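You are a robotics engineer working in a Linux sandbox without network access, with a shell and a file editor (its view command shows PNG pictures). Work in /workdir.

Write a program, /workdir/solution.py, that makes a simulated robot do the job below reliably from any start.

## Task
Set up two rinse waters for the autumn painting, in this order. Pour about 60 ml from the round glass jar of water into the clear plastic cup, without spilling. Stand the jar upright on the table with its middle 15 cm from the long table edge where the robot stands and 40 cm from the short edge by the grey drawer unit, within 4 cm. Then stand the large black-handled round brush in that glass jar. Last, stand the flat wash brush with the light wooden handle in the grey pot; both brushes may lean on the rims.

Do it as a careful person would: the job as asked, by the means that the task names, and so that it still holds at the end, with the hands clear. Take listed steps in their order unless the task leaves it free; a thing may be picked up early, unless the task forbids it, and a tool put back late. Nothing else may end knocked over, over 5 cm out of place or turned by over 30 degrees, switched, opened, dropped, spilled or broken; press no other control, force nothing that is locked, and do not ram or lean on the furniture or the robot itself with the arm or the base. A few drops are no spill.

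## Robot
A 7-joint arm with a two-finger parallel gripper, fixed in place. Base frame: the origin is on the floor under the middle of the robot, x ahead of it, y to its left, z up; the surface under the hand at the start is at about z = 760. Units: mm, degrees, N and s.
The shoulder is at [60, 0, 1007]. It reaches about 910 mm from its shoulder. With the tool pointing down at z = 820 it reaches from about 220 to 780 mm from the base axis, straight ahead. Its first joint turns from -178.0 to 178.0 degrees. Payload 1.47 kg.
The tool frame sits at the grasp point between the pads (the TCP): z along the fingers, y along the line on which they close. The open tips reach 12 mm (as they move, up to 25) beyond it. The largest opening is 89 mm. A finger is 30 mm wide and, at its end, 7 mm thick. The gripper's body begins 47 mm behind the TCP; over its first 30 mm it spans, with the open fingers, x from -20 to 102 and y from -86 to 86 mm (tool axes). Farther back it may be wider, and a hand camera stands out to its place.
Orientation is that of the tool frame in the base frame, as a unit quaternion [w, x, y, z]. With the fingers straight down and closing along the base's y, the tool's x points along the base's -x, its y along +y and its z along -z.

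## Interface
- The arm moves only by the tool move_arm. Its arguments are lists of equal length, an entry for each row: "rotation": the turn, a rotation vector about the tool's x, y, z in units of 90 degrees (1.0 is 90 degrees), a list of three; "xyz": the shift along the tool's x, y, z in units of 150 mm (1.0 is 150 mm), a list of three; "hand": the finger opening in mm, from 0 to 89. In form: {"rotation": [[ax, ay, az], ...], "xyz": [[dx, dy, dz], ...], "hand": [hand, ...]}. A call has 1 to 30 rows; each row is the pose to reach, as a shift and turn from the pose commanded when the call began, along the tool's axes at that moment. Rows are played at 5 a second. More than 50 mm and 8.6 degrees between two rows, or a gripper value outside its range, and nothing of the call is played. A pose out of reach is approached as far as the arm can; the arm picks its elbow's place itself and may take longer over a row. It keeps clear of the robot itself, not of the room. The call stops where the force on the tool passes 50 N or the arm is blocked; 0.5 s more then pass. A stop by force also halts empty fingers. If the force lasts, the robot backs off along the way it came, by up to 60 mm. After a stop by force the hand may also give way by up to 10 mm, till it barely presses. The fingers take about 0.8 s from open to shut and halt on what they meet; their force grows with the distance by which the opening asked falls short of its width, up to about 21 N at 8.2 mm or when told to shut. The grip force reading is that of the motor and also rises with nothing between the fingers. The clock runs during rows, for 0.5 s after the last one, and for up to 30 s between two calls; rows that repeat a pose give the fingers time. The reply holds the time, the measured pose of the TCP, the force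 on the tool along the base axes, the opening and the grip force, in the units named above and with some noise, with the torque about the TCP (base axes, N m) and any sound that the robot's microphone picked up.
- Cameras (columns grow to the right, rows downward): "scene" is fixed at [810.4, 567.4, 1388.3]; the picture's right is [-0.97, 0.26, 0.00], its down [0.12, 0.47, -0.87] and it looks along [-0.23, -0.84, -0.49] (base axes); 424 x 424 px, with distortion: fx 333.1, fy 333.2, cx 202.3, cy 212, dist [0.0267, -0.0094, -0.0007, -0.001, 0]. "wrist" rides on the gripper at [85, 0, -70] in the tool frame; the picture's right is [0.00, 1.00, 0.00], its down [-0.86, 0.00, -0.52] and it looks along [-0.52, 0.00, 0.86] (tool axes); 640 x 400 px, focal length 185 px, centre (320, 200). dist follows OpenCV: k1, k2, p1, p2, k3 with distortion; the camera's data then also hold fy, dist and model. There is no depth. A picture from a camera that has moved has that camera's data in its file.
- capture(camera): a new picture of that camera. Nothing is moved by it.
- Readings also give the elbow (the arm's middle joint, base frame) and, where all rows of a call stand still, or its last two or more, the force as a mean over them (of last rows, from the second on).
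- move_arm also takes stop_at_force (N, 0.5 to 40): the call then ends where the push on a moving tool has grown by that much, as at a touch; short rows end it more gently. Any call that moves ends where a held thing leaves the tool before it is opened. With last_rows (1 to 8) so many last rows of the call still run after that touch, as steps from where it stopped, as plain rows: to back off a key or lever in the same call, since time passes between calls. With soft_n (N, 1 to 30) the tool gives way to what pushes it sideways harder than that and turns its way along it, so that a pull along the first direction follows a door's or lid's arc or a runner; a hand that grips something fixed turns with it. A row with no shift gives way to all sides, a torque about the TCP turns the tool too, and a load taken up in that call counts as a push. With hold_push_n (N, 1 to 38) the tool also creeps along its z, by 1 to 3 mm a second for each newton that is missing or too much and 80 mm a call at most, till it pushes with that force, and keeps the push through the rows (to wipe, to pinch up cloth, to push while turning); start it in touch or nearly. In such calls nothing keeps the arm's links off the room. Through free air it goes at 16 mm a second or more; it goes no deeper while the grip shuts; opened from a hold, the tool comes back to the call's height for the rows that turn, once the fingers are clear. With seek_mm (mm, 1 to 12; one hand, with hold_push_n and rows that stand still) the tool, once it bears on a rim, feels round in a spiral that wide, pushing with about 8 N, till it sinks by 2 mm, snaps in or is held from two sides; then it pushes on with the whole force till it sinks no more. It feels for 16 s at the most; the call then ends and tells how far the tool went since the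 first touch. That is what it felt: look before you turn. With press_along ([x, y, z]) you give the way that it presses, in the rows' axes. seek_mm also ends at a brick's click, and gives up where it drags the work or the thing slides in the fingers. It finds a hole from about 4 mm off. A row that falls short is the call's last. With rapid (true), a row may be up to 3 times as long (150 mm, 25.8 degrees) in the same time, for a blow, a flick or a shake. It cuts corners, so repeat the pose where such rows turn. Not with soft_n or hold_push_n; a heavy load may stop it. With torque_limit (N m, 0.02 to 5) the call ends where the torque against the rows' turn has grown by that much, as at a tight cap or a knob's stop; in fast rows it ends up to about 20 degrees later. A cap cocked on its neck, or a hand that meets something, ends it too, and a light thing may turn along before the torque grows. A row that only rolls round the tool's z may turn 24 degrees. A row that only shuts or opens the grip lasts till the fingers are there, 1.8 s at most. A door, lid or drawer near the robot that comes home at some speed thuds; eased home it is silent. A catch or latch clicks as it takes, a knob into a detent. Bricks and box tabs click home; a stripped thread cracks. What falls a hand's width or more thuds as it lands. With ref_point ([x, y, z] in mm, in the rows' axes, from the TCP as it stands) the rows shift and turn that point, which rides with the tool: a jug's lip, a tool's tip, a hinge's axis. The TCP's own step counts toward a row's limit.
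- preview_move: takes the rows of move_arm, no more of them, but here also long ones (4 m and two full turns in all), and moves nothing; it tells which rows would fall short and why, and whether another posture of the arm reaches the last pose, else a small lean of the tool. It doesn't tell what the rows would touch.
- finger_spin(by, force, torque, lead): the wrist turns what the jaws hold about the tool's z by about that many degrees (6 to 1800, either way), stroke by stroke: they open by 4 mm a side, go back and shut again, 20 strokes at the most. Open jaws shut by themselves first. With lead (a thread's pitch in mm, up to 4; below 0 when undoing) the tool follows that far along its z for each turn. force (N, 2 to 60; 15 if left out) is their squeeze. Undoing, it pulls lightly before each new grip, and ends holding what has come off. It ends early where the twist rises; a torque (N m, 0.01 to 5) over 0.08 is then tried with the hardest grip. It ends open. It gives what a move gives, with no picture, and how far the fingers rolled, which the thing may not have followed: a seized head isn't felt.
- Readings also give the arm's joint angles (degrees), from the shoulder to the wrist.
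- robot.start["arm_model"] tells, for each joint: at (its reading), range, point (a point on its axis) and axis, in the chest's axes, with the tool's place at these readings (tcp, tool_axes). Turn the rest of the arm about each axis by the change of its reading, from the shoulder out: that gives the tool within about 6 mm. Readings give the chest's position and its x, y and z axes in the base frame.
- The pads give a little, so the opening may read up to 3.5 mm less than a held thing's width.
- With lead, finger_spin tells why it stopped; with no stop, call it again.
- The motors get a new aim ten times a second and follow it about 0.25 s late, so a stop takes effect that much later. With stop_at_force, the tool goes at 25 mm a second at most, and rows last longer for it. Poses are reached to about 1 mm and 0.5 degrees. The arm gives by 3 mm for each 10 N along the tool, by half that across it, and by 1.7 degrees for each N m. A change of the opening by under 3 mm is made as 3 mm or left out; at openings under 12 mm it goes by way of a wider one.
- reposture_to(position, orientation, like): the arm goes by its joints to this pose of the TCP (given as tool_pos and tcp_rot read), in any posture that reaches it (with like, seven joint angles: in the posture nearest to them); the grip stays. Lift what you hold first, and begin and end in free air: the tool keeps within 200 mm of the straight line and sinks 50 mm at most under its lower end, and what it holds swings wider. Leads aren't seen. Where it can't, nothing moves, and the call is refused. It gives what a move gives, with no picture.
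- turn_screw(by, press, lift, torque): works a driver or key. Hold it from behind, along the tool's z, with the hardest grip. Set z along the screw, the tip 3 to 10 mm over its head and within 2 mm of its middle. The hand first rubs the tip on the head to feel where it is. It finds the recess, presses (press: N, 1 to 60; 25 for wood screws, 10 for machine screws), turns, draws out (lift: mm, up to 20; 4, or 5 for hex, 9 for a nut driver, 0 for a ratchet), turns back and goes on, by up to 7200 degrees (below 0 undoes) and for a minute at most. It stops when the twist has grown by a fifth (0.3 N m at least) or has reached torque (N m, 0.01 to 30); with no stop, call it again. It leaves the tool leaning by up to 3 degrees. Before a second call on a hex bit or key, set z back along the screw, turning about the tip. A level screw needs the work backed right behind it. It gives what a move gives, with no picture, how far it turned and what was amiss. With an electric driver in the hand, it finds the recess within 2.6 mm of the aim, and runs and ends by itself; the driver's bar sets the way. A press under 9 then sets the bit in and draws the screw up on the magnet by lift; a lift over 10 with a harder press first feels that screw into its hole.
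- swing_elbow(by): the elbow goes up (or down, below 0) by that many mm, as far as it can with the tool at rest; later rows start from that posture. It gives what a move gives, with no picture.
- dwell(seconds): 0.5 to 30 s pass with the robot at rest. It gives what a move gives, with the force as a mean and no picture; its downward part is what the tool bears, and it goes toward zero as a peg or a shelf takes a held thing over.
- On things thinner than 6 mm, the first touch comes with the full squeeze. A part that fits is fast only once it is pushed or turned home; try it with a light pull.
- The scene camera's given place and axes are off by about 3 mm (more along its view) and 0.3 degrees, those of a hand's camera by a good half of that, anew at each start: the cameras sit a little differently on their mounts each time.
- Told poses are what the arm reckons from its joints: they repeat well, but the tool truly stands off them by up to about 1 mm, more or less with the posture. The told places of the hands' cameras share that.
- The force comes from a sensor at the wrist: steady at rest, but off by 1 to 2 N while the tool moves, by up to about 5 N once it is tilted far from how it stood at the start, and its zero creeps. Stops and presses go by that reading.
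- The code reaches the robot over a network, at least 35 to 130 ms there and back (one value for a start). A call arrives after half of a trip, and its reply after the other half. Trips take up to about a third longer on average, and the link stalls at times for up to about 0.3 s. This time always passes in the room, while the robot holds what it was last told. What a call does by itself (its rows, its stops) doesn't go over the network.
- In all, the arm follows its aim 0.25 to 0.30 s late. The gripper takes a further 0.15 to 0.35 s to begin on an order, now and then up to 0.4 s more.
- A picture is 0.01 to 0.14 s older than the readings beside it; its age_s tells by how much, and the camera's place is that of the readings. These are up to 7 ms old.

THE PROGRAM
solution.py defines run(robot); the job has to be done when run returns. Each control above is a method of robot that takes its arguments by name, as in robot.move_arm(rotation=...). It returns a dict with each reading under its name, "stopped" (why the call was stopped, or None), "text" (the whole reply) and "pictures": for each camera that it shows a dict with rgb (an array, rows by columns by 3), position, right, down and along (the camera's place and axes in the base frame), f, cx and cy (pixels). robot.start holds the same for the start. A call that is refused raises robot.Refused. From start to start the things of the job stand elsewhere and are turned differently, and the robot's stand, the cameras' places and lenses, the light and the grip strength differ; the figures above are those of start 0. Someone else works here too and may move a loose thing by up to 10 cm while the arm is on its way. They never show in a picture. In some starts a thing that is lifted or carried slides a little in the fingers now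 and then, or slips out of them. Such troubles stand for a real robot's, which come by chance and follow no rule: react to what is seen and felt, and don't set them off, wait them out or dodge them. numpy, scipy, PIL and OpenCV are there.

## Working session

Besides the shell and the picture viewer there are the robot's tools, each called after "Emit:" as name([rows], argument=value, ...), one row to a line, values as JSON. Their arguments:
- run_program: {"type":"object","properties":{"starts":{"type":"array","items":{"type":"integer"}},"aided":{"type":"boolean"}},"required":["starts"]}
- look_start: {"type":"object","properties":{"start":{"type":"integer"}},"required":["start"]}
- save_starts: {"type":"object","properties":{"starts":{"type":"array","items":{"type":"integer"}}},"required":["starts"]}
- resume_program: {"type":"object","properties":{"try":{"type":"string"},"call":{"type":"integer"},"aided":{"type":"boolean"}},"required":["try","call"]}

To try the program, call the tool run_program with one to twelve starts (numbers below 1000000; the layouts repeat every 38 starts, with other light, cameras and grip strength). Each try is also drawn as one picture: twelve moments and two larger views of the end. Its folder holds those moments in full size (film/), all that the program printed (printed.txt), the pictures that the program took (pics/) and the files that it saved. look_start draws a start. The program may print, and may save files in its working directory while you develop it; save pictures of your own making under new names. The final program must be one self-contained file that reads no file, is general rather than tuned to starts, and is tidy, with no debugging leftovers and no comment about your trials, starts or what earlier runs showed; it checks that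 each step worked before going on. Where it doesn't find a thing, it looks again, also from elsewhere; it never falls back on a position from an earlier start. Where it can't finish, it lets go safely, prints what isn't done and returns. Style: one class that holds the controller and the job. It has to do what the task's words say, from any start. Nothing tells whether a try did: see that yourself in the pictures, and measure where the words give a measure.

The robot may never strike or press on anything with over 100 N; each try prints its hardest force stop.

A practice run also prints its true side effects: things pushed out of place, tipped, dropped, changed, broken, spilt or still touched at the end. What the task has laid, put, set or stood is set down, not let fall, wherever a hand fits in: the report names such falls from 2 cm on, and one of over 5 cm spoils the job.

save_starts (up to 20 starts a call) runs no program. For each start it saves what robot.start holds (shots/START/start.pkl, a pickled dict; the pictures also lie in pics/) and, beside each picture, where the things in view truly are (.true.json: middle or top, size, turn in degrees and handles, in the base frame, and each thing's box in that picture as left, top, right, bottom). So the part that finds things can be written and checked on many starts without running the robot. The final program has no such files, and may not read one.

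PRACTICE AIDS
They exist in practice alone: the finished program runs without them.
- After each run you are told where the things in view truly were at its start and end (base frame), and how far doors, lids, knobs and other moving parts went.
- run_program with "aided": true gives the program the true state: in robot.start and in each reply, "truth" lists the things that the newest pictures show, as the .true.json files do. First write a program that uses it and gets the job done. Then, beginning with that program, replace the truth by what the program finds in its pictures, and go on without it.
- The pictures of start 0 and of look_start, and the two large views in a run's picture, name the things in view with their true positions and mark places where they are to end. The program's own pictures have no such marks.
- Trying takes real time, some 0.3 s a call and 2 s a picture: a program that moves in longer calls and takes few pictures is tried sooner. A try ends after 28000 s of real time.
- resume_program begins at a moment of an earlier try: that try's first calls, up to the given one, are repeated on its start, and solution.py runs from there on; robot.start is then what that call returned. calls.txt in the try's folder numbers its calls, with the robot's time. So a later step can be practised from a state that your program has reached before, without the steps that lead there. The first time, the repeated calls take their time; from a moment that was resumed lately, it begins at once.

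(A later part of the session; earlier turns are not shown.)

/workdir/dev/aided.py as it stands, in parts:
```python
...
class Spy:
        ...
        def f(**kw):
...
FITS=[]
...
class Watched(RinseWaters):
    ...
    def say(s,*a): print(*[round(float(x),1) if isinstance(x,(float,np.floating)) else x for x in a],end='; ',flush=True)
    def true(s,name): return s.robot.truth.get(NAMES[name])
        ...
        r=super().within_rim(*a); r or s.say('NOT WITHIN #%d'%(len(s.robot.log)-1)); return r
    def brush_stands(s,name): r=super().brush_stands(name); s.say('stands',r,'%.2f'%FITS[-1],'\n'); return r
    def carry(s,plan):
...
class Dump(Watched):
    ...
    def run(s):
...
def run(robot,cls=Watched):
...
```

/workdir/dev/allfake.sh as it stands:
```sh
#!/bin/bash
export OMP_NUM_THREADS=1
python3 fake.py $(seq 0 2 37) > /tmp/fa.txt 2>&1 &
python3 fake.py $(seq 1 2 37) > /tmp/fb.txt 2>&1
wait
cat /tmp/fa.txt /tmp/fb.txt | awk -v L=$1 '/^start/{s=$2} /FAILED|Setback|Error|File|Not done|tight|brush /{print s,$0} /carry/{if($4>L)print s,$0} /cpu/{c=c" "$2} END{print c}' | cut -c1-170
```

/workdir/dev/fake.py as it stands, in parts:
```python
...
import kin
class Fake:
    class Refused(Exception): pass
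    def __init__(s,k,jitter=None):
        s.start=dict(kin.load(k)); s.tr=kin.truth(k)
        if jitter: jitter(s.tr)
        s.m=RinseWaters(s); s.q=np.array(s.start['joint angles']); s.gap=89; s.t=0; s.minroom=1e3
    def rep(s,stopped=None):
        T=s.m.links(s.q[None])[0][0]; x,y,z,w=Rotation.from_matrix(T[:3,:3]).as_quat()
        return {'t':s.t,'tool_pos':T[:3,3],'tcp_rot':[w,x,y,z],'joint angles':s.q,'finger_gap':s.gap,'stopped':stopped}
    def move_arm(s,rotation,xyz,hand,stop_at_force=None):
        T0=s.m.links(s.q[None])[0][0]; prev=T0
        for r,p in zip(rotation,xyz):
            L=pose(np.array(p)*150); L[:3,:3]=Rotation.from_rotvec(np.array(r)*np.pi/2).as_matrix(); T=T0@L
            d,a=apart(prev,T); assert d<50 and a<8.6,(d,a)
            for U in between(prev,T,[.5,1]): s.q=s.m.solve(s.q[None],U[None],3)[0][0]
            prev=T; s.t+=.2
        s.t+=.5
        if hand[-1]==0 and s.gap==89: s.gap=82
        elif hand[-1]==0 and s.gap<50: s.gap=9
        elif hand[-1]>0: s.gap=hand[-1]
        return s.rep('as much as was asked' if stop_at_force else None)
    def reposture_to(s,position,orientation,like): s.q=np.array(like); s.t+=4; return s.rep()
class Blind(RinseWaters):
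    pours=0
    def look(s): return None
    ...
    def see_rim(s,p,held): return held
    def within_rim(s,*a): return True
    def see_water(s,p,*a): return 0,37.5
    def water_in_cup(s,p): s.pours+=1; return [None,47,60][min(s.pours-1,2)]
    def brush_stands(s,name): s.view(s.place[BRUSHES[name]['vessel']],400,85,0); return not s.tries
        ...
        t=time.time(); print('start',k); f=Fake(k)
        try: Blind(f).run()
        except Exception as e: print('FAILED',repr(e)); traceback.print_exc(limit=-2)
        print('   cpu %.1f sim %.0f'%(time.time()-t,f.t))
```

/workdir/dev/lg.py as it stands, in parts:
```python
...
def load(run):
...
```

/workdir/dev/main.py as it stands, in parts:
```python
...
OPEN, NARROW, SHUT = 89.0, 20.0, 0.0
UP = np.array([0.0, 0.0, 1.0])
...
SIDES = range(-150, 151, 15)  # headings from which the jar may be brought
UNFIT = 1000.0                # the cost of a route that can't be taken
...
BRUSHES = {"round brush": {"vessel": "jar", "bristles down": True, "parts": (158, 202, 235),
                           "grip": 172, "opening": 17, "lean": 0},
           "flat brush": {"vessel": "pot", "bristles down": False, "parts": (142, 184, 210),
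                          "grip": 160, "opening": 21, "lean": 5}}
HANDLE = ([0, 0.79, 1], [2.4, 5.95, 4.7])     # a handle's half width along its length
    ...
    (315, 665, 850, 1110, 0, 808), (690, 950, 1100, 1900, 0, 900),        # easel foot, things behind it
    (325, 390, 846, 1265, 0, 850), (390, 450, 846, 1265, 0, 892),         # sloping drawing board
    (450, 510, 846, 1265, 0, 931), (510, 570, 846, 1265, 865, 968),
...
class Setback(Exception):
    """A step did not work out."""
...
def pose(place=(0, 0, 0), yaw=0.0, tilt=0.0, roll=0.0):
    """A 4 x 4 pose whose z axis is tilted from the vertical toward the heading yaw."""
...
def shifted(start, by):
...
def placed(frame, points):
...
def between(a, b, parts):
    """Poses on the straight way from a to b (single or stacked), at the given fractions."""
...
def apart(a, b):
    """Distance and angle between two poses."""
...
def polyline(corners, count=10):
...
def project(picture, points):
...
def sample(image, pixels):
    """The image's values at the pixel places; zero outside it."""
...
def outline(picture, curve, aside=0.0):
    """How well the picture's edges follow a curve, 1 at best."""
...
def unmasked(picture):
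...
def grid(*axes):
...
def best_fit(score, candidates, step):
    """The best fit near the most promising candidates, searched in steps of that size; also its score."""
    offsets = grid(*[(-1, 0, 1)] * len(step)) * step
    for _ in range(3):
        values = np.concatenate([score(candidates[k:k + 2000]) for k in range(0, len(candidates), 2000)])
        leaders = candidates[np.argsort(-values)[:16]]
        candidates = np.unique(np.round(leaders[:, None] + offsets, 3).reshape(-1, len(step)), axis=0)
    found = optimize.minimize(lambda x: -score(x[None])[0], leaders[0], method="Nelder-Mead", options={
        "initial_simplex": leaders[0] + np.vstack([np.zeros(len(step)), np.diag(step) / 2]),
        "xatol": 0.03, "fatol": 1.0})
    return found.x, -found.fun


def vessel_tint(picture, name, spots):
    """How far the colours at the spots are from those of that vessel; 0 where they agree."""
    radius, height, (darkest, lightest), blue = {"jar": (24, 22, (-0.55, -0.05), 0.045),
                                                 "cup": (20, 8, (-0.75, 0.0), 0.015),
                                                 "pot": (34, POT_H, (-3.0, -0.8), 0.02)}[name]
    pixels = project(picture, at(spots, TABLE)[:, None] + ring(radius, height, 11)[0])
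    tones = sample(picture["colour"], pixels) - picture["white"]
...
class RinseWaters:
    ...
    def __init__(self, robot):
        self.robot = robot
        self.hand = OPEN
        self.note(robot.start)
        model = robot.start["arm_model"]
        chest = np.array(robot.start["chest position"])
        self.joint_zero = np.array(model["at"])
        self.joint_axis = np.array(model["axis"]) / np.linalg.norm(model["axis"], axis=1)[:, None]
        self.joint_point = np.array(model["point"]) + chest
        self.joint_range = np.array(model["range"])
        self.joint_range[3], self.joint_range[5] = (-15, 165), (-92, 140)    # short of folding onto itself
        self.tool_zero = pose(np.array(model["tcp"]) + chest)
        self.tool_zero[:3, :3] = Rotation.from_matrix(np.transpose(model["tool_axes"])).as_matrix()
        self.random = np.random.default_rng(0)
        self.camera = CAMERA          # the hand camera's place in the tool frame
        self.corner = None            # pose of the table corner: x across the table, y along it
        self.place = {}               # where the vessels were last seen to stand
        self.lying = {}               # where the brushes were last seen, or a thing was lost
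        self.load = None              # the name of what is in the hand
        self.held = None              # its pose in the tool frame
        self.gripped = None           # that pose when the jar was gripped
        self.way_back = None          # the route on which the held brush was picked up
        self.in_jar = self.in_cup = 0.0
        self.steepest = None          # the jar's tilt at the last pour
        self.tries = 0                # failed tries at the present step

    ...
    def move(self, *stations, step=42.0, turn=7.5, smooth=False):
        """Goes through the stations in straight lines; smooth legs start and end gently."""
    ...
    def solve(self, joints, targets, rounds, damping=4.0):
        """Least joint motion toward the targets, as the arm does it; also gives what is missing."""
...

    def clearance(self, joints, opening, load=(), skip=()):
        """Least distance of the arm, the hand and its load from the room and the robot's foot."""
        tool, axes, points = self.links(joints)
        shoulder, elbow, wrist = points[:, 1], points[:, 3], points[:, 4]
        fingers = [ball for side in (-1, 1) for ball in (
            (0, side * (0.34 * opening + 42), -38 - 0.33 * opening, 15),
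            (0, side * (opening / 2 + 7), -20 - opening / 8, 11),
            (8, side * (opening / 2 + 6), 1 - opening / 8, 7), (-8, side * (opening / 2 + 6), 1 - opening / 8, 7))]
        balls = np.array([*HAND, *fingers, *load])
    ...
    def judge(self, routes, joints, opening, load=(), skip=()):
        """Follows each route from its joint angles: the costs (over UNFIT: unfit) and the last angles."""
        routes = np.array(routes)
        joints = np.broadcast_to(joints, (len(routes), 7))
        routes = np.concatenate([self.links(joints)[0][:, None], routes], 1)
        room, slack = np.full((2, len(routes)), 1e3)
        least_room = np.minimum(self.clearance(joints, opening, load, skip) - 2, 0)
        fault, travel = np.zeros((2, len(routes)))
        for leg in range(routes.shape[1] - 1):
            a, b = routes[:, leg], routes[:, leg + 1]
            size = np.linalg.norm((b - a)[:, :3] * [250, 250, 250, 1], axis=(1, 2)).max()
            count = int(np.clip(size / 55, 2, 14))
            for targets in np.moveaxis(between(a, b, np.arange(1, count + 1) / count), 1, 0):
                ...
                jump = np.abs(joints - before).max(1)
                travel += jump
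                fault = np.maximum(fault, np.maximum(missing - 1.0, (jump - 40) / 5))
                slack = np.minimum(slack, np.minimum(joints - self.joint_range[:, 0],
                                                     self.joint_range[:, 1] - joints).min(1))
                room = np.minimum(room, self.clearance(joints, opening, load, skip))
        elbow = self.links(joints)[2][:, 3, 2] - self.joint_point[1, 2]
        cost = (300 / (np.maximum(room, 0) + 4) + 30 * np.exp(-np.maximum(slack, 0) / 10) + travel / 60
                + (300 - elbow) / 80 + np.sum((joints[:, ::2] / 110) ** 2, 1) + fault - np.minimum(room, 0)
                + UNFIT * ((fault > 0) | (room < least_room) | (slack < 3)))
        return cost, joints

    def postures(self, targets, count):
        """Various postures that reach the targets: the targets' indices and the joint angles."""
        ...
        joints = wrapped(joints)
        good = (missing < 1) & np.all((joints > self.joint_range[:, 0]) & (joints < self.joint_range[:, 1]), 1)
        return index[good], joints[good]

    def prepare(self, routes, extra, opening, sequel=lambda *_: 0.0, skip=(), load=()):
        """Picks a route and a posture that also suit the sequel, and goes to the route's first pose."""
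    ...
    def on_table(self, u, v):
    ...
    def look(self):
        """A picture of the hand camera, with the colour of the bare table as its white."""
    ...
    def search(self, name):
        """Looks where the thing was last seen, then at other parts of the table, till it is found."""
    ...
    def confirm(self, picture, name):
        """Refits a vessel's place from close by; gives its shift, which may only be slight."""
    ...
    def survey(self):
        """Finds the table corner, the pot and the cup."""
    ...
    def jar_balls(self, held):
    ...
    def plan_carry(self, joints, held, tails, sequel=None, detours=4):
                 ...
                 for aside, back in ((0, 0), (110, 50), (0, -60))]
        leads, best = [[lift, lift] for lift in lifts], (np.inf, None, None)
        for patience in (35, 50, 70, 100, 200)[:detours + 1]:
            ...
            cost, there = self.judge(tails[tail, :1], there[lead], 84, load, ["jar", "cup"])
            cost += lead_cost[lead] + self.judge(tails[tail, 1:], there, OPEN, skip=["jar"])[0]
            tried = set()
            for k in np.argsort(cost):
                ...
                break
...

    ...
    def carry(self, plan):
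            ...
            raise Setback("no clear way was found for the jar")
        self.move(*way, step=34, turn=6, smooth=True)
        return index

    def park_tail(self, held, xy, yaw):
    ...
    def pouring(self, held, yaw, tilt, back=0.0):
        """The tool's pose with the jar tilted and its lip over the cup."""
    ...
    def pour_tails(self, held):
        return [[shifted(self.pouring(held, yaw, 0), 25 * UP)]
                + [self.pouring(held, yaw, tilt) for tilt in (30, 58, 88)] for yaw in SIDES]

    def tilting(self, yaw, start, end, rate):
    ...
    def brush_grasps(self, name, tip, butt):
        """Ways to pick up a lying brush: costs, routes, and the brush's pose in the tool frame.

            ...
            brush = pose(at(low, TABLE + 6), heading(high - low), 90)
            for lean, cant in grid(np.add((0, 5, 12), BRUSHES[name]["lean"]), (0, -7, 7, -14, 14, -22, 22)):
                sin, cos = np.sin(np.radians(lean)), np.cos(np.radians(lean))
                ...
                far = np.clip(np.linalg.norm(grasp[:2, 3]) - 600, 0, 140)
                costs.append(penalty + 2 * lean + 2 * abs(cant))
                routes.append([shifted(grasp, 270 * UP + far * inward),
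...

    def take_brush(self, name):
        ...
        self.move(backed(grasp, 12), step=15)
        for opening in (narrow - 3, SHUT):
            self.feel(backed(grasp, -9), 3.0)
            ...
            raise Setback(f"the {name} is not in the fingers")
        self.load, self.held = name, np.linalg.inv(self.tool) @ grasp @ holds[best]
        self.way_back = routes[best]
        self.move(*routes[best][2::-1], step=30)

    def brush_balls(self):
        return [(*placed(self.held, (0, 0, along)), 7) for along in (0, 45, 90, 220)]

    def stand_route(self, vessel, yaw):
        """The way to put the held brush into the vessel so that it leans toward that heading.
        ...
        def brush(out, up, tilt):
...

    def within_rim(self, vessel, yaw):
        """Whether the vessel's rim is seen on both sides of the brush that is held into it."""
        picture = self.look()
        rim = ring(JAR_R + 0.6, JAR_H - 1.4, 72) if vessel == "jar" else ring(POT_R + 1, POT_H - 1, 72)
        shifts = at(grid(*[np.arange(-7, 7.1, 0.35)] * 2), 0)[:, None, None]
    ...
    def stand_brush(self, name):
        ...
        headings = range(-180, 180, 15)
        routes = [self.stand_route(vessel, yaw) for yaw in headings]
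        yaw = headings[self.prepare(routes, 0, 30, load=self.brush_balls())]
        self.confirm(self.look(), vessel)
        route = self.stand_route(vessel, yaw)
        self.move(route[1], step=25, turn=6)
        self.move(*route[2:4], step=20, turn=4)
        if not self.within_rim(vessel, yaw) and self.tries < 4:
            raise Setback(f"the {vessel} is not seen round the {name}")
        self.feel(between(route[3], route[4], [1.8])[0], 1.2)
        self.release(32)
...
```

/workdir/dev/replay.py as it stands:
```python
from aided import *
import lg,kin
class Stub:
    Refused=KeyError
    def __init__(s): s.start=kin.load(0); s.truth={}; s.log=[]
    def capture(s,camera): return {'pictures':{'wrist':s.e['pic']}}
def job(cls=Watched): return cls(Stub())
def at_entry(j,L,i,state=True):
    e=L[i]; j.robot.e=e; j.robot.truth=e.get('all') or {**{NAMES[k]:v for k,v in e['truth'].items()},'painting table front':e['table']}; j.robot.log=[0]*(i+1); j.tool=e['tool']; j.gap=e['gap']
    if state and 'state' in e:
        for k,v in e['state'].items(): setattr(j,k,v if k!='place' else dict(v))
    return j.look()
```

```bash
cd /workdir/dev; python3 - <<'E'
s=open('main.py').read()
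def rep(a,b):
    global s
    assert s.count(a)==1,(s.count(a),a)
    s=s.replace(a,b)
# ---- room
rep('''    (325, 390, 846, 1265, 0, 850), (390, 450, 846, 1265, 0, 892),         # sloping drawing board''',
    '''    (325, 390, 838, 1265, 0, 850), (390, 450, 846, 1265, 0, 892),         # ledge, sloping drawing board''')
# ---- judge
rep('''        room, slack = np.full((2, len(routes)), 1e3)
        least_room = np.minimum(self.clearance(joints, opening, load, skip) - 2, 0)
        fault, travel = np.zeros((2, len(routes)))
''','''        room, slack = np.full((2, len(routes)), 1e3)
        least_room = np.minimum(self.clearance(joints, opening, load, skip) - 2, 0)
        least_slack = np.minimum(self.slack(joints) - 2, 3)
        fault, travel, swerve = np.zeros((3, len(routes)))
''')
rep('''                travel += jump
                fault = np.maximum(fault, np.maximum(missing - 1.0, (jump - 40) / 5))
                slack = np.minimum(slack, np.minimum(joints - self.joint_range[:, 0],
                                                     self.joint_range[:, 1] - joints).min(1))
''','''                travel += jump
                swerve += np.maximum(np.abs(joints - before)[:, ::2].max(1) - 14, 0)
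                fault = np.maximum(fault, np.maximum(missing - 1.0, (jump - 40) / 5))
                slack = np.minimum(slack, self.slack(joints))
''')
rep('''np.exp(-np.maximum(slack, 0) / 10) + travel / 60
''','''np.exp(-np.maximum(slack, 0) / 10) + travel / 60 + swerve
''')
rep('(slack < 3)))','(slack < least_slack)))')
rep('''    def clearance(self, joints''','''    def slack(self, joints):
        """Least distance of a joint from the ends of its range."""
        return np.minimum(joints - self.joint_range[:, 0], self.joint_range[:, 1] - joints).min(1)

    def clearance(self, joints''')
rep('''good = (missing < 1) & np.all((joints > self.joint_range[:, 0]) & (joints < self.joint_range[:, 1]), 1)''',
    '''good = (missing < 1) & (self.slack(joints) > 4)''')
# ---- pour plan
rep('''            cost += lead_cost[lead] + self.judge(tails[tail, 1:], there, OPEN, skip=["jar"])[0]
''','''            tail_cost, there = self.judge(tails[tail, 1:], there, OPEN, skip=["jar"])
            cost += lead_cost[lead] + tail_cost
''')
rep('''        return [[shifted(self.pouring(held, yaw, 0), 25 * UP)]
                + [self.pouring(held, yaw, tilt) for tilt in (30, 58, 88)] for yaw in SIDES]
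''','''        return [[shifted(self.pouring(held, yaw, tilt, back), up * UP) for tilt, back, up in (
            (0, 8, 25), (50, 8, 50), (50, 0, 0), (86, 0, 0), (50, 8, 25), (0, 8, 25))] for yaw in SIDES]
''')
rep('''        self.move(*way, step=34, turn=6, smooth=True)
        return index
''','''        for leg, station in enumerate(way):
            if leg and self.judge([way[leg:]], self.joints, 84, self.jar_balls(self.held), ["jar", "cup"])[0] > UNFIT:
                raise Setback("the arm took another posture than planned")
            self.move(station, step=34, turn=6, smooth=True)
        return index
''')
rep('''        leads, best = [[lift, lift] for lift in lifts], (np.inf, None, None)''','''        leads, best = [[lift] for lift in lifts], (np.inf, None, None)''')
# ---- brushes
rep('''        self.gripped = None           # that pose when the jar was gripped
''','''        self.gripped = None           # that pose when the jar was gripped
        self.butt_down = False        # which end of the held brush is to go down
''')
rep('''        self.load, self.held = name, np.linalg.inv(self.tool) @ grasp @ holds[best]
        self.way_back = routes[best]
        self.move(*routes[best][2::-1], step=30)

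    def brush_balls(self):
        return [(*placed(self.held, (0, 0, along)), 7) for along in (0, 45, 90, 220)]
''','''        brush = grasp @ holds[best]
        self.load, self.held = name, np.linalg.inv(self.tool) @ brush
        self.butt_down = np.linalg.norm(brush[:2, 3] - ends[1]) < 20
        lifts = [shifted(routes[best][2::-1], along * brush[:3, 2]) for along in (0, 30, -30)]
        lift = lifts[np.argmin(self.judge(lifts, self.joints, self.gap, self.brush_balls())[0] + (0, 3, 3))]
        self.way_back = [*lift[::-1], grasp]
        self.move(*lift, step=30)

    def brush_balls(self):
        return [(*placed(self.held, (0, 0, along)), 7) for along in (0, 45, 90, BRUSHES[self.load]["parts"][2])]

    def brush_turned(self, picture, slack):
        """Whether the held brush has turned or slid between the pads; if so, its new pose is taken up."""
        grip, parts, picture = BRUSHES[self.load]["grip"], BRUSHES[self.load]["parts"], unmasked(picture)
        pinch = placed(self.held, (0, 0, grip))

        def along(from_butt):
            return (from_butt if self.butt_down else parts[2] - from_butt) - grip

        shaft = np.linspace(4, parts[0] - 3, 40)
        shaft = shaft[along(shaft) < -20] + [[0], [1]]
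        width = np.interp(shaft / parts[0], *HANDLE)
        sides = np.concatenate([np.stack([0 * shaft, side * width, along(shaft)], -1) for side in (-1, 1)], 1)
        joins = np.concatenate([polyline([(-radius, y, along(end)) for y in (-2.4, 2.4)], 3)
                                for end, radius in zip((0, *parts), (1, 4.7, 4, 2))], 1)

        def score(holds):
            turns = Rotation.from_euler("y", -90 - holds[:, :1], degrees=True).as_matrix().transpose(0, 2, 1)
            side, join = (placed(self.tool, curve @ turns[:, None] + holds[:, None, None, 1:])
                          for curve in (sides, joins))
            shown = sample(picture["clear"], project(picture, side[:, 0])).mean(1)
            return (outline(picture, side) / np.maximum(shown, 0.5) + 0.4 * outline(picture, join)
                    - ((holds[:, 3] - pinch[2]) / 25) ** 2 - np.linalg.norm(holds[:, 1:] - pinch, axis=1) / 150)

        holds = grid(np.arange(-12, 70, 1.2), pinch[0] + np.arange(-10, 21), (-0.7, 0, 0.7), pinch[2] + np.r_[-2, 1])
        (slant, x, _, z), fit = best_fit(score, holds, (0.6, 0.5, 0.3, 1))
        seen = pose((x, 0, z), 0, -90 - slant) @ pose((0, 0, -grip))
        turned = fit > 0.5 and apart(seen, self.held)[0] > slack
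        if turned:
            self.held = seen
        return turned
''')
rep('''    def within_rim(self, vessel, yaw):
        """Whether the vessel's rim is seen on both sides of the brush that is held into it."""
        picture = self.look()
''','''    def within_rim(self, picture, vessel, yaw):
        """Whether the vessel's rim is seen on both sides of the brush that is held into it."""
''')
rep('''        routes = [self.stand_route(vessel, yaw) for yaw in headings]
        yaw = headings[self.prepare(routes, 0, 30, load=self.brush_balls())]
        self.confirm(self.look(), vessel)
        route = self.stand_route(vessel, yaw)
        self.move(route[1], step=25, turn=6)
        self.move(*route[2:4], step=20, turn=4)
        if not self.within_rim(vessel, yaw) and self.tries < 4:
            raise Setback(f"the {vessel} is not seen round the {name}")
''','''        for _ in range(3):
            routes = [self.stand_route(vessel, yaw) for yaw in headings]
            yaw = headings[self.prepare(routes, 0, 30, load=self.brush_balls())]
            picture = self.look()
            self.confirm(picture, vessel)
            if not self.brush_turned(picture, 11):
                break
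        route = self.stand_route(vessel, yaw)
        self.move(route[1], step=25, turn=6)
        if self.brush_turned(self.look(), 16 + 2 * self.tries):
            raise Setback(f"the {name} turned in the fingers")
        self.move(*route[2:4], step=20, turn=4)
        picture = self.look()
        if self.tries < 4 and (self.brush_turned(picture, 30) or not self.within_rim(picture, vessel, yaw)):
            raise Setback(f"the {name} is not seen inside the {vessel}")
''')
open('main.py','w').write(s)
s=open('aided.py').read()
s=s.replace('''    def brush_stands(s,name): r=''','''    def brush_turned(s,p,slack):
        h=s.held; r=super().brush_turned(p,0); d=apart(h,s.held); new=s.held; s.held=h; r=r and d[0]>slack
        if r: s.held=new
        t=s.true(s.load); m=placed(s.tool@s.held,(0,0,BRUSHES[s.load]['parts'][2]/2))
        s.say('%s%.0f/%.2f'%('TURNED ' if r else '',d[0],FITS[-1])+('' if not t or np.linalg.norm(m-t['centre'])<5 else ' OFF %.0f'%np.linalg.norm(m-t['centre']))); return r
    def brush_stands(s,name): r=''')
open('aided.py','w').write(s)
s=open('fake.py').read()
s=s.replace("    def within_rim(s,*a): return True\n","    def within_rim(s,*a): return True\n    def brush_turned(s,*a): return False\n")
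open('fake.py','w').write(s)
E
cat > t13.py <<'E'
from replay import *
D=pickle.load(open('/tmp/held.pkl','rb')); j=job(Watched)
for e in D:
    p=at_entry(j,[e],0); n=j.load
    j.butt_down=BRUSHES[n]['bristles down']==((e['run'],n) in (('013_start13','flat brush'),('013_start7','flat brush')))
    print(e['run'][1:3]+e['run'][9:],e['i'],n[0],end=' '); j.brush_turned(p,11)
E
python3 t13.py
```

```text
110 19 r 5/0.93; 110 20 r 1/0.93; 110 21 r 5/0.91; 110 22 r 10/0.93; 110 23 r 5/0.91; 110 24 r 5/0.92; 1130 37 r 4/0.92; 1130 38 r 6/0.91; 1130 39 r 3/0.91; 117 19 r 3/0.92; 117 20 r 2/0.92; 117 21 r 3/0.92; 117 22 r 2/0.92; 117 23 r 2/0.92; 117 24 r 2/0.94; 120 20 r 3/0.93; 120 21 r 1/0.93; 120 26 f 2/0.70; 120 27 f 6/0.87; 1230 23 r 2/0.94; 1230 24 r 1/0.93; 1230 25 r 3/0.93; 1230 26 r 3/0.95; 1230 27 r 2/0.94; 1230 28 r 7/0.91; 1230 29 r 9/0.92; 1230 30 r 4/0.88; 1234 22 r 4/0.91; 1234 23 r 4/0.88; 1234 24 r 4/0.91; 1234 25 r 4/0.91; 1234 26 r 8/0.89; 1234 27 r 9/0.89; 1234 28 r 10/0.85; 1234 29 r TURNED 11/0.92; 1234 30 r 6/0.93; 1313 23 r 1/0.94; 1313 24 r 2/0.93; 1313 29 f 0/0.83; 1313 30 f 9/0.84; 132 20 r 1/0.95; 132 21 r 3/0.87; 132 29 f 7/0.64; 132 30 f 5/0.67; 1330 32 r 1/0.93; 1330 33 r 5/0.93; 1330 38 f 3/0.86; 1330 39 f 5/0.88; 1334 21 r 4/0.91; 1334 22 r 5/0.90; 1334 27 f 6/0.81; 1334 28 f 9/0.73 OFF 5; 137 20 r 2/0.73; 137 21 r 4/0.88; 137 26 f TURNED 14/0.82; 137 27 f TURNED 12/0.72 OFF 6; 1422 19 r TURNED 51/0.76; 1422 20 r TURNED 71/0.74 OFF 9; 1431 19 r TURNED 48/0.80; 1431 20 r TURNED 75/0.82 OFF 5; 1435 19 r TURNED 41/0.77; 1435 20 r TURNED 48/0.78; 1435 30 r 3/0.84; 1435 31 r 5/0.87; 1435 36 f 5/0.87; 1435 37 f 7/0.76; 
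```

```bash
cd /workdir/dev; python3 - <<'E'
s=open('fake.py').read()
s=s.replace('''            for U in between(prev,T,[.5,1]): s.q=s.m.solve(s.q[None],U[None],3)[0][0]
''','''            for U in between(prev,T,[.5,1]):
                q=s.m.solve(s.q[None]+s.rng.normal(0,.15,7),U[None],3)[0]
                for _ in range(6):
                    if s.m.slack(q)[0]>=-2: break
                    s.hit=True; q=s.m.solve(np.clip(q,s.m.joint_range[:,0]-1,s.m.joint_range[:,1]+1),U[None],2)[0]
                s.q=q[0]
            c=s.m.clearance(s.q[None],s.gap)[0] if s.job is None else s.job.clearance(s.q[None],s.gap,(),['jar','cup','pot'])[0]
            if c<-6 or s.hit: s.bad.append((sys._getframe(4).f_code.co_name,'limit' if s.hit else 'room %.0f'%c))
            s.hit=False
''')
s=s.replace("s.minroom=1e3","s.bad=[]; s.hit=False; s.job=None; s.rng=np.random.default_rng(SEED+k)\n        for t in s.tr.values():\n            if 'centre' in t and SEED: t['centre']=list(t['centre']+np.r_[s.rng.normal(0,2,2),0])")
s=s.replace("class Fake:","SEED=int(os.environ.get('SEED',0))\nclass Fake:")
s=s.replace("        try: Blind(f).run()","        f.job=Blind(f); f.job.random=np.random.default_rng(SEED)\n        try: f.job.run()")
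s=s.replace("        print('   cpu","        if f.bad: print('  tight BAD',len(f.bad),f.bad[0],f.bad[len(f.bad)//2])\n        print('   cpu")
open('fake.py','w').write(s)
s=open('allfake.sh').read().replace('|brush /','|REVERSED|lean 1[57]|cant -?(14|22)/')
open('allfake.sh','w').write(s)
E
time ./allfake.sh 70
```

```text
Still running in the background as job /tmp/bash_jobs.1000/b760a554eb67 (pid 5408).
```

```bash
cat /tmp/bash_jobs.1000/b760a554eb67/stdout /tmp/bash_jobs.1000/b760a554eb67/stderr
```

```text
0   brush flat brush  lean 17 cant -7
12   tight BAD 5 ('move', 'limit') ('move', 'limit')
22   brush flat brush REVERSED lean 5 cant -0
34   tight take_jar room 4
7   brush flat brush REVERSED lean 5 cant -0
9   brush flat brush  lean 10 cant -14
11   brush flat brush  lean 5 cant 22
13   brush flat brush REVERSED lean 10 cant 7
17   carry set_jar_down cost 72 75
31   carry fill_cup cost 71 105
 18.8 74.1 46.5 45.7 14.4 37.4 41.5 31.2 38.0 44.7 51.4 40.7 34.7 33.8 50.0 38.2 31.1 34.2 47.0 50.3 54.4 39.5 46.4 11.1 45.5 19.7 32.5 86.4 45.9 42.7 40.9 31.6 37.3 10.7

real	12m51.983s
user	25m13.707s
sys	0m2.099s
```

```bash
cd /workdir/dev; cat > t14.py <<'E'
from fake import *
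for k in map(int,sys.argv[1:]):
    f=Fake(k); j=Blind(f); j.survey(); j.place['jar']=j.on_table(*PARK); name='flat brush'
    ends=j.search(name); print(k,'corner',j.corner[:2,3],'pot',(j.place['pot']-j.corner[:2,3]).round(),'ends',(ends-j.corner[:2,3]).round().tolist())
    costs,routes,holds=j.brush_grasps(name,*ends); routes=np.array(routes)
    idx,q=j.postures(routes[:,0],8); c,last=j.judge(routes[idx],q,21); room=j.clearance(last,21)
    out=np.full((len(routes),2),9999.)
    for i in range(len(routes)):
        m=np.flatnonzero(idx==i)
        if len(m): b=m[c[m].argmin()]; out[i]=c[b],room[b]
    for row in out.reshape(6,7,2): print('   ',' '.join('%5.0f(%3.0f)'%tuple(x) for x in row))
E
python3 t14.py 11 9 0 13; grep -A6 "^start 12" /tmp/fa.txt
```

```text
11 corner [ 190. -655.] pot [ 81. 126.] ends [[409.0, 74.0], [405.0, 284.0]]
     1071( 23)  9999(9999)  1056( 18)  9999(9999)  1027( 19)  9999(9999)    23( 17)
     9999(9999)  9999(9999)  1074( 20)  9999(9999)  1045( 18)  9999(9999)  1024( 17)
     9999(9999)  9999(9999)  9999(9999)  9999(9999)  1078( 19)  9999(9999)  1064( 15)
       19( 15)    15( 20)    28(  8)    16( 19)  1055(  2)    17( 17)  1122(  0)
       18( 16)    15( 20)    27(  9)    16( 19)    48(  3)    17( 17)  1114( -4)
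       18( 16)    15( 20)    27(  9)    16( 19)    50(  3)    18( 17)  1086( -6)
9 corner [ 190. -805.] pot [135. 116.] ends [[397.0, 260.0], [383.0, 50.0]]
     1073( 23)  1059( 20)  9999(9999)  1026( 18)  9999(9999)    19( 17)  9999(9999)
     1057( 21)  1047( 20)  1076( 21)    18( 19)  9999(9999)    18( 17)  9999(9999)
     1034( 20)    17( 20)  1058( 21)    17( 19)  1084( 20)    18( 17)  9999(9999)
     9999(9999)  9999(9999)  9999(9999)  9999(9999)  9999(9999)  9999(9999)  9999(9999)
     9999(9999)  9999(9999)  9999(9999)  9999(9999)  9999(9999)  9999(9999)  9999(9999)
     9999(9999)  9999(9999)  9999(9999)  9999(9999)  9999(9999)  9999(9999)  9999(9999)
0 corner [ 190. -805.] pot [138.  93.] ends [[397.0, 260.0], [383.0, 50.0]]
     1073( 23)  1058( 20)  9999(9999)  1026( 18)  9999(9999)    19( 17)  9999(9999)
     1057( 21)  1047( 20)  1076( 21)    18( 19)  9999(9999)    18( 17)  9999(9999)
     1034( 20)    17( 20)  1058( 21)    17( 19)  1084( 20)    18( 17)  9999(9999)
     9999(9999)  9999(9999)  9999(9999)  9999(9999)  9999(9999)  9999(9999)  9999(9999)
     9999(9999)  9999(9999)  9999(9999)  9999(9999)  9999(9999)  9999(9999)  9999(9999)
     9999(9999)  9999(9999)  9999(9999)  9999(9999)  9999(9999)  9999(9999)  9999(9999)
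13 corner [ 190. -705.] pot [52. 92.] ends [[362.0, 7.0], [152.0, 11.0]]
     9999(9999)  9999(9999)  9999(9999)  1076( 24)  9999(9999)  1051( 18)  9999(9999)
     9999(9999)  9999(9999)  9999(9999)  1100( 19)  9999(9999)  1067( 19)  9999(9999)
     9999(9999)  9999(9999)  9999(9999)  9999(9999)  9999(9999)  1086( 20)  9999(9999)
     1052( 22)  1092( 10)  1025( 20)  9999(9999)    18( 19)  9999(9999)    18( 17)
     1045( 20)  1094(  7)    18( 20)  9999(9999)    17( 19)  9999(9999)    18( 17)
     1034( 21)  1116(  1)    17( 20)  9999(9999)    22( 16)  9999(9999)    48(  7)
start 12
  grasp pitch 28 held [ 35.7  -0.  -13.9]
  carry fill_cup cost 39 -120
  carry set_jar_down cost 35 -105
  brush flat brush  lean 10 cant -0
Done, with about 60 ml in the cup.
  tight BAD 5 ('move', 'limit') ('move', 'limit')
```

```bash
cd /workdir/dev; python3 - <<'E'
s=open('main.py').read()
def rep(a,b):
    global s
    assert s.count(a)==1,(s.count(a),a)
    s=s.replace(a,b)
rep('np.add((0, 5, 12), BRUSHES[name]["lean"])','np.add((0, 6, 14, 25), BRUSHES[name]["lean"])')
rep('penalty + 2 * lean + 2 * abs(cant)','penalty + 1.3 * lean + abs(cant) + cant ** 2 / 6')
rep('for opening in (narrow - 3, SHUT):','for opening in (14, SHUT):')
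open('main.py','w').write(s)
E
export OMP_NUM_THREADS=1; (python3 fake.py 0 11 36 | grep -E "start|brush|tight|Setb" > /tmp/a.txt &) ; python3 fake.py 13 9 2 18| grep -E "start|brush|tight|Setb"; sleep 20; cat /tmp/a.txt
cat > ../solution.py <<'E'
import sys; sys.path.insert(0,'/workdir/dev')
import aided
def run(robot): aided.run(robot,aided.Watched)
E
```

```text
start 13
  brush flat brush REVERSED lean 11 cant 7
start 9
  brush flat brush  lean 19 cant -7
start 2
  brush flat brush  lean 11 cant -0
start 18
  brush flat brush  lean 5 cant 7
start 0
  brush flat brush  lean 19 cant -7
start 11
  brush flat brush REVERSED lean 5 cant -0
start 36
  brush flat brush  lean 11 cant -7
```

Emit:
run_program(starts=[22,31,0,11,27], aided=true)

```text
start 22: the program ran to its end; ended at 230 s after 117 calls; force stops 0; side effects: none; picture: runs/016_start22/film.png
truly, at the start (base frame, mm): glass water jar middle [887.0, -157.0, 808.0], turned 130.0 degrees; clear plastic cup middle [341.0, 143.0, 808.0], turned 109.0 degrees; painting table front top [325.0, 230.0, 760.0], turned -90.0 degrees; large round brush middle [517.0, 75.0, 766.0], turned 82.0 degrees; flat wash brush middle [581.0, -538.0, 766.0], turned -81.0 degrees; grey brush pot middle [342.0, -580.0, 820.0], turned -105.0 degrees
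truly, at the end (base frame, mm): glass water jar middle [339.0, -263.0, 808.0], turned -153.0 degrees; clear plastic cup middle [341.0, 143.0, 808.0], turned 109.0 degrees; painting table front top [325.0, 230.0, 760.0], turned -90.0 degrees; large round brush middle [321.0, -290.0, 866.0], turned 60.0 degrees; flat wash brush middle [366.0, -581.0, 856.0], turned 179.0 degrees; grey brush pot middle [342.0, -580.0, 820.0], turned -105.0 degrees; rigger brush middle [490.0, -500.0, 763.0], turned 88.0 degrees; fine round brush middle [535.0, -500.0, 763.0], turned 93.0 degrees
truly, parts that move: water spray bottle trigger turns from 0 (shut) to 20 (open) degrees: -0 at the start, -0 to -0 on the way, -0 at the end; easel frame turns from 33 (shut) to 60 (open) degrees: 33.2 at the start, 33.2 to 33.2 on the way, 33.2 at the end; easel top clamp slides from 0 (shut) to 85 (open) mm: -0 at the start, -0 to -0 on the way, -0 at the end; dial turns from 0 (shut) to 355 (open) degrees: 0 at the start, 0 to 0 on the way, 0 at the end
cam [-0.6  0.2 -2.1] 0.68; corner [ 2.  -6.5] 0.5 0.84 0.85; pot #3 1.0 0.61; cup #3 2.2 0.50; [n7 t13]; jar #4 0.7 0.49; 
in jar 152.3 pitch 28 g85.1; carry 33 dq 3; IN CUP None 0.04 after None; IN CUP 53.2 0.37 after 74.2; IN CUP 64.3 0.44 after 74.5; [n40 t102]; carry 31 dq 1; [n49 t115]; round #16 [ 1.6 -0.4 -0.2] 0.92; round #17 [1.6 0.5 0.3] 0.94; round #18 [ 0.8 -0.4  0.1] 0.77; Setback: the round brush is not where it was
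round #19 [0.5 0.7 0.6] 0.92; round #20 [1.5 0.8 0.7] 0.94; round #21 [-0.1  0.1  0.4] 0.87; lean 0 cant -0 g9.9; jar #22 1.3 0.57; 6/0.83; 2/0.87; 3/0.86; stands True 0.74 
; [n90 t184]; flat  #26 [ 0.8 -0.3 -0.2] 0.85; flat  #27 [ 1.6 -0.4 -0.2] 0.95; flat  #28 [-1.2 -0.4 -0.2] 0.94; lean 5 cant -0 g9.1; pot #29 2.3 0.55; 4/0.82; 10/0.77; 10/0.74; stands True 0.82 
; [n117 t230]; Done, with about 64 ml in the cup.

start 31: the program ran to its end; ended at 204 s after 102 calls; force stops 0; side effects: none; picture: runs/016_start31/film.png
truly, at the start (base frame, mm): glass water jar middle [815.0, -125.0, 808.0], turned -46.0 degrees; clear plastic cup middle [230.0, 144.0, 808.0], turned 74.0 degrees; painting table front top [325.0, 280.0, 760.0], turned -90.0 degrees; large round brush middle [517.0, 125.0, 766.0], turned 82.0 degrees; flat wash brush middle [580.0, -450.0, 766.0], turned 86.0 degrees; grey brush pot middle [353.0, -340.0, 820.0], turned -4.0 degrees; rigger brush middle [490.0, -450.0, 763.0], turned 88.0 degrees; colour swatch panel middle [520.0, -240.0, 762.0], turned -93.0 degrees; fine round brush middle [535.0, -450.0, 763.0], turned 93.0 degrees
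truly, at the end (base frame, mm): glass water jar middle [338.0, -208.0, 808.0], turned -23.0 degrees; clear plastic cup middle [230.0, 144.0, 808.0], turned 74.0 degrees; painting table front top [325.0, 280.0, 760.0], turned -90.0 degrees; large round brush middle [317.0, -232.0, 866.0], turned 45.0 degrees; flat wash brush middle [367.0, -325.0, 854.0], turned 46.0 degrees; grey brush pot middle [353.0, -339.0, 820.0], turned -4.0 degrees; rigger brush middle [490.0, -450.0, 763.0], turned 88.0 degrees; colour swatch panel middle [520.0, -240.0, 762.0], turned -93.0 degrees
truly, parts that move: water spray bottle trigger turns from 0 (shut) to 20 (open) degrees: -0 at the start, -0 to -0 on the way, -0 at the end; easel frame turns from 33 (shut) to 60 (open) degrees: 33.2 at the start, 33.2 to 33.2 on the way, 33.2 at the end; easel top clamp slides from 0 (shut) to 85 (open) mm: -0 at the start, -0 to -0 on the way, -0 at the end; dial turns from 0 (shut) to 355 (open) degrees: 0 at the start, 0 to 0 on the way, 0 at the end
cam [-0.6 -0.5  2.1] 0.60; corner [1.2 0.6] 0.2 0.80 0.94; pot #3 0.7 0.71; cup #3 1.2 0.36; [n7 t13]; jar #4 1.1 0.53; 
in jar 153.4 pitch 28 g86.4; carry 78 dq 30; SLID #9 g83.6 0.66; track True 9.5/0.5 tilt 0.2/2 g83.6 0.64; IN CUP None 0.04 after None; IN CUP 61.4 0.39 after 74.1; [n36 t96]; carry 64 dq 2; SLID #13 g80.4 0.46; track False 19.6/4.4 tilt 4.2/6 g80.4 0.46; [n45 t113]; round #15 [ 1.1 -0.5 -0.1] 0.90; round #16 [-0.1 -0.3  0.2] 0.88; round #17 [-2.6  0.3  0.3] 0.75; lean 0 cant 0 g9.6; jar #18 0.9 0.56; 3/0.80; 4/0.88; 4/0.85; stands True 0.73 
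; [n74 t159]; flat  #22 [ 1.5 -1.5 -0.4] 0.94; flat  #23 [ 2.6 -0.1  0. ] 0.89; flat  #24 [3.9 0.1 0.2] 0.85; lean 5 cant -0 g9.6; pot #25 4.1 0.59; 8/0.84 OFF 6; 6/0.79 OFF 6; 9/0.73 OFF 6; stands True 0.72 
; [n102 t204]; Done, with about 61 ml in the cup.

start 0: the program ran to its end; ended at 203 s after 112 calls; force stops 0; side effects: water jar is still touched; picture: runs/016_start0/film.png
truly, at the start (base frame, mm): glass water jar middle [943.0, 16.0, 808.0], turned 151.0 degrees; clear plastic cup middle [377.0, -277.0, 808.0], turned -123.0 degrees; painting table front top [325.0, 80.0, 760.0], turned -90.0 degrees; large round brush middle [517.0, -75.0, 766.0], turned 82.0 degrees; flat wash brush middle [580.0, -650.0, 766.0], turned 86.0 degrees; grey brush pot middle [328.0, -712.0, 820.0], turned 7.0 degrees; colour swatch panel middle [520.0, -440.0, 762.0], turned -93.0 degrees
truly, at the end (base frame, mm): glass water jar middle [296.0, -495.0, 820.0], turned 135.0 degrees; clear plastic cup middle [377.0, -277.0, 808.0], turned -123.0 degrees; painting table front top [325.0, 80.0, 760.0], turned -90.0 degrees; large round brush middle [517.0, -75.0, 766.0], turned 82.0 degrees; flat wash brush middle [580.0, -650.0, 766.0], turned 86.0 degrees; grey brush pot middle [328.0, -712.0, 820.0], turned 7.0 degrees; colour swatch panel middle [520.0, -440.0, 762.0], turned -93.0 degrees; rigger brush middle [490.0, -650.0, 763.0], turned 88.0 degrees; fine round brush middle [535.0, -650.0, 763.0], turned 93.0 degrees; blue wash dish middle [690.0, -450.0, 781.0], turned -90.0 degrees; sponge middle [700.0, -580.0, 776.0]; water spray bottle trigger middle [709.0, -701.0, 940.0], turned to -0.0 degrees (shut 0.0, open 20.0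)
truly, parts that move: easel top clamp slides from 0 (shut) to 85 (open) mm: -0 at the start, -0 to -0 on the way, -0 at the end; easel prop turns from 0 (shut) to -30 (open) degrees: 0.2 at the start, 0.2 to 0.2 on the way, 0.2 at the end; easel frame turns from 33 (shut) to 60 (open) degrees: 33.2 at the start, 33.2 to 33.2 on the way, 33.2 at the end; water spray bottle trigger turns from 0 (shut) to 20 (open) degrees: -0 at the start, -0 to -0 on the way, -0 at the end
cam [ 1.8  0.4 -1.6] 0.71; corner [ 2.9 -0.6] 0.2 0.91 0.74; pot #3 1.3 0.66; cup #3 0.4 0.48; [n7 t13]; jar #4 0.4 0.51;   !! call 24 ['play', 'follow', 'move', 'take_jar'] stopped in row 4: the held thing left the tool; the commanded pose is now the measured one
Setback: the jar left the fingers
jar #9 0.3 0.56; 
in jar 156.5 pitch 20 g85.5; carry 33 dq 3; SLID #14 g81.5 0.53; track True 13.7/1.9 tilt 1.6/1 g81.5 0.55; SLID #15 g80.5 0.48; SLID #16 g80.5 0.48; track False 36.3/12.6 tilt 10.4/3 g80.5 0.51; carry 24 dq 1; SLID #17 g80.5 0.48; track False 36.8/14.5 tilt 2.0/7 g80.5 0.47; Setback: the jar did not come to stand on the table
carry 22 dq 1; track False 36.8/14.5 tilt 0.4/9 g80.5 0.45; carry 21 dq 2; SLID #19 g79.2 0.48; track False 39.6/16.0 tilt 1.2/8 g79.2 0.48; Setback: the jar did not come to stand on the table
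carry 22 dq 2; SLID #20 g77.2 0.41; track False 43.7/14.4 tilt 1.6/7 g77.2 0.41; carry 21 dq 3; SLID #21 g75.2 0.50; track False 50.7/16.6 tilt 2.2/3 g75.2 0.50; Setback: the jar did not come to stand on the table
carry 23 dq 3; track False 50.7/16.6 tilt 0.2/5 g75.2 0.47; carry 27 dq 1; SLID #23 g75.2 0.45; track False 51.5/17.2 tilt 0.4/5 g75.2 0.45; Setback: the jar did not come to stand on the table
carry 23 dq 1; SLID #24 g74.0 0.51; track False 54.7/18.1 tilt 1.0/3 g74.0 0.51; carry 22 dq 2; track False 54.7/18.1 tilt 0.2/4 g74.0 0.48; Setback: the jar did not come to stand on the table
[n92 t173]; carry 16 dq 1; track False 54.7/18.1 tilt 0.1/4 g74.0 0.50; Setback: the jar did not come to stand on the table
carry 16 dq 1; SLID #27 g74.0 0.57; track False 72.5/37.2 tilt 19.4/4 g74.0 0.48; Setback: the jar did not come to stand on the table
carry 14 dq 0; SLID #28 g74.0 0.48; track False 61.2/31.7 tilt 5.2/20 g74.0 0.53; Setback: the jar did not come to stand on the table
[n112 t203]; Not done: pour about 60 ml into the cup; stand the jar at its place; stand the round brush in the jar; stand the flat brush in the pot

start 11: the program ran to its end; ended at 211 s after 110 calls; force stops 0; side effects: none; picture: runs/016_start11/film.png
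truly, at the start (base frame, mm): glass water jar middle [915.0, -173.0, 808.0], turned 130.0 degrees; clear plastic cup middle [295.0, 102.0, 808.0], turned -99.0 degrees; painting table front top [325.0, 230.0, 760.0], turned -90.0 degrees; large round brush middle [517.0, 75.0, 766.0], turned 82.0 degrees; flat wash brush middle [597.0, -476.0, 766.0], turned -89.0 degrees; grey brush pot middle [271.0, -529.0, 820.0], turned 37.0 degrees; colour swatch panel middle [520.0, -290.0, 762.0], turned -93.0 degrees
truly, at the end (base frame, mm): glass water jar middle [341.0, -260.0, 808.0], turned -174.0 degrees; clear plastic cup middle [295.0, 102.0, 808.0], turned -99.0 degrees; large round brush middle [315.0, -277.0, 865.0], turned 31.0 degrees; flat wash brush middle [293.0, -531.0, 856.0], turned 179.0 degrees; grey brush pot middle [271.0, -529.0, 820.0], turned 37.0 degrees
truly, parts that move: water spray bottle trigger turns from 0 (shut) to 20 (open) degrees: -0 at the start, -0 to -0 on the way, -0 at the end; easel frame turns from 33 (shut) to 60 (open) degrees: 33.2 at the start, 33.2 to 33.2 on the way, 33.2 at the end; easel top clamp slides from 0 (shut) to 85 (open) mm: -0 at the start, -0 to -0 on the way, -0 at the end; easel prop turns from 0 (shut) to -30 (open) degrees: 0.2 at the start, 0.2 to 0.2 on the way, 0.2 at the end; dial turns from 0 (shut) to 355 (open) degrees: 0 at the start, 0 to 0 on the way, 0 at the end
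cam [-0.7 -2.6  2.5] 0.69; corner [-1.7 -4.4] -0.1 0.70 0.77; pot #3 2.3 0.61; cup #3 1.3 0.49; [n7 t17]; jar #4 1.0 0.57; 
in jar 154.4 pitch 28 g86.5; carry 46 dq 2; IN CUP None 0.10 after None; IN CUP 49.6 0.54 after 73.9; IN CUP 61.7 0.57 after 74.4; [n40 t106]; carry 42 dq 0; [n50 t123]; round #16 [-0.4 -0.3 -0.1] 0.93; round #17 [-1.8  0.2  0.2] 0.93; round #18 [-0.6 -0.4  0. ] 0.77; lean 0 cant -0 g10.1; jar #19 0.5 0.61; TURNED 35/0.76; jar #20 0.3 0.64; TURNED 11/0.80; jar #21 0.9 0.65; 3/0.87; 0/0.87; 0/0.85; stands True 0.77 
; [n83 t166]; flat  #25 [2.2 0.3 0. ] 0.93; flat  #26 [-0.6 -0.   0.4] 0.96; flat  #27 [-1.1 -0.5  0.3] 0.94; lean 5 cant 0 g9.2; pot #28 3.5 0.62; 2/0.83; 1/0.84; 10/0.81; stands True 0.83 
; [n110 t211]; Done, with about 62 ml in the cup.

start 27: the program ran to its end; ended at 191 s after 105 calls; force stops 0; side effects: none; picture: runs/016_start27/film.png
truly, at the start (base frame, mm): glass water jar middle [785.0, -19.0, 808.0], turned 37.0 degrees; clear plastic cup middle [337.0, 218.0, 808.0], turned 9.0 degrees; painting table front top [325.0, 380.0, 760.0], turned -90.0 degrees; large round brush middle [517.0, 225.0, 766.0], turned 82.0 degrees; flat wash brush middle [532.0, -499.0, 766.0], turned -179.0 degrees; grey brush pot middle [289.0, -404.0, 820.0], turned -101.0 degrees; rigger brush middle [490.0, -350.0, 763.0], turned 88.0 degrees; colour swatch panel middle [520.0, -140.0, 762.0], turned -93.0 degrees; fine round brush middle [535.0, -350.0, 763.0], turned 93.0 degrees; water spray bottle trigger middle [710.0, -401.0, 940.0], turned to -0.0 degrees (shut 0.0, open 20.0)
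truly, at the end (base frame, mm): glass water jar middle [341.0, -102.0, 808.0], turned -64.0 degrees; clear plastic cup middle [337.0, 218.0, 808.0], turned 9.0 degrees; painting table front top [325.0, 380.0, 760.0], turned -90.0 degrees; large round brush middle [326.0, -130.0, 865.0], turned 60.0 degrees; flat wash brush middle [271.0, -414.0, 854.0], turned -151.0 degrees; grey brush pot middle [288.0, -404.0, 820.0], turned -100.0 degrees
truly, parts that move: water spray bottle trigger turns from 0 (shut) to 20 (open) degrees: -0 at the start, -0 to -0 on the way, -0 at the end; easel frame turns from 33 (shut) to 60 (open) degrees: 33.2 at the start, 33.2 to 33.2 on the way, 33.2 at the end; easel top clamp slides from 0 (shut) to 85 (open) mm: -0 at the start, -0 to -0 on the way, -0 at the end; easel prop turns from 0 (shut) to -30 (open) degrees: 0.2 at the start, 0.2 to 0.2 on the way, 0.2 at the end; dial turns from 0 (shut) to 355 (open) degrees: 0 at the start, 0 to 0 on the way, 0 at the end; top studio unit drawer slides from 0 (shut) to 475 (open) mm: 0 at the start, 0 to 0 on the way, 0 at the end
cam [ 0.4 -1.3 -3.3] 0.63; corner [-1.4  4.7] -0.2 0.65 0.42; pot #3 3.5 0.63; cup #3 1.2 0.47; [n7 t12]; jar #4 1.3 0.62; 
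in jar 154.4 pitch 28 g85.3; carry 34 dq 1; IN CUP None 0.08 after None; IN CUP 50.0 0.56 after 73.9; IN CUP 64.0 0.61 after 74.3; [n39 t95]; carry 36 dq 2; [n48 t110]; round #16 [ 0.9 -1.2 -0.2] 0.93; round #17 [-0.5  0.1  0.4] 0.89; round #18 [-0.5  0.4  0.3] 0.79; lean 0 cant -0 g10.1; jar #19 1.2 0.60; 2/0.92; 3/0.94; 2/0.93; stands True 0.77 
; [n77 t153]; flat  #23 [-1.4  0.5 -0.5] 0.94; flat  #24 [ 3.3 -0.1 -0.1] 0.91; flat  #25 [ 3.  -0.4  0.2] 0.85; lean 5 cant 0 g9.7; pot #26 4.4 0.53; 4/0.83; 2/0.87; 5/0.75; stands True 0.86 
; [n105 t191]; Done, with about 64 ml in the cup.
```

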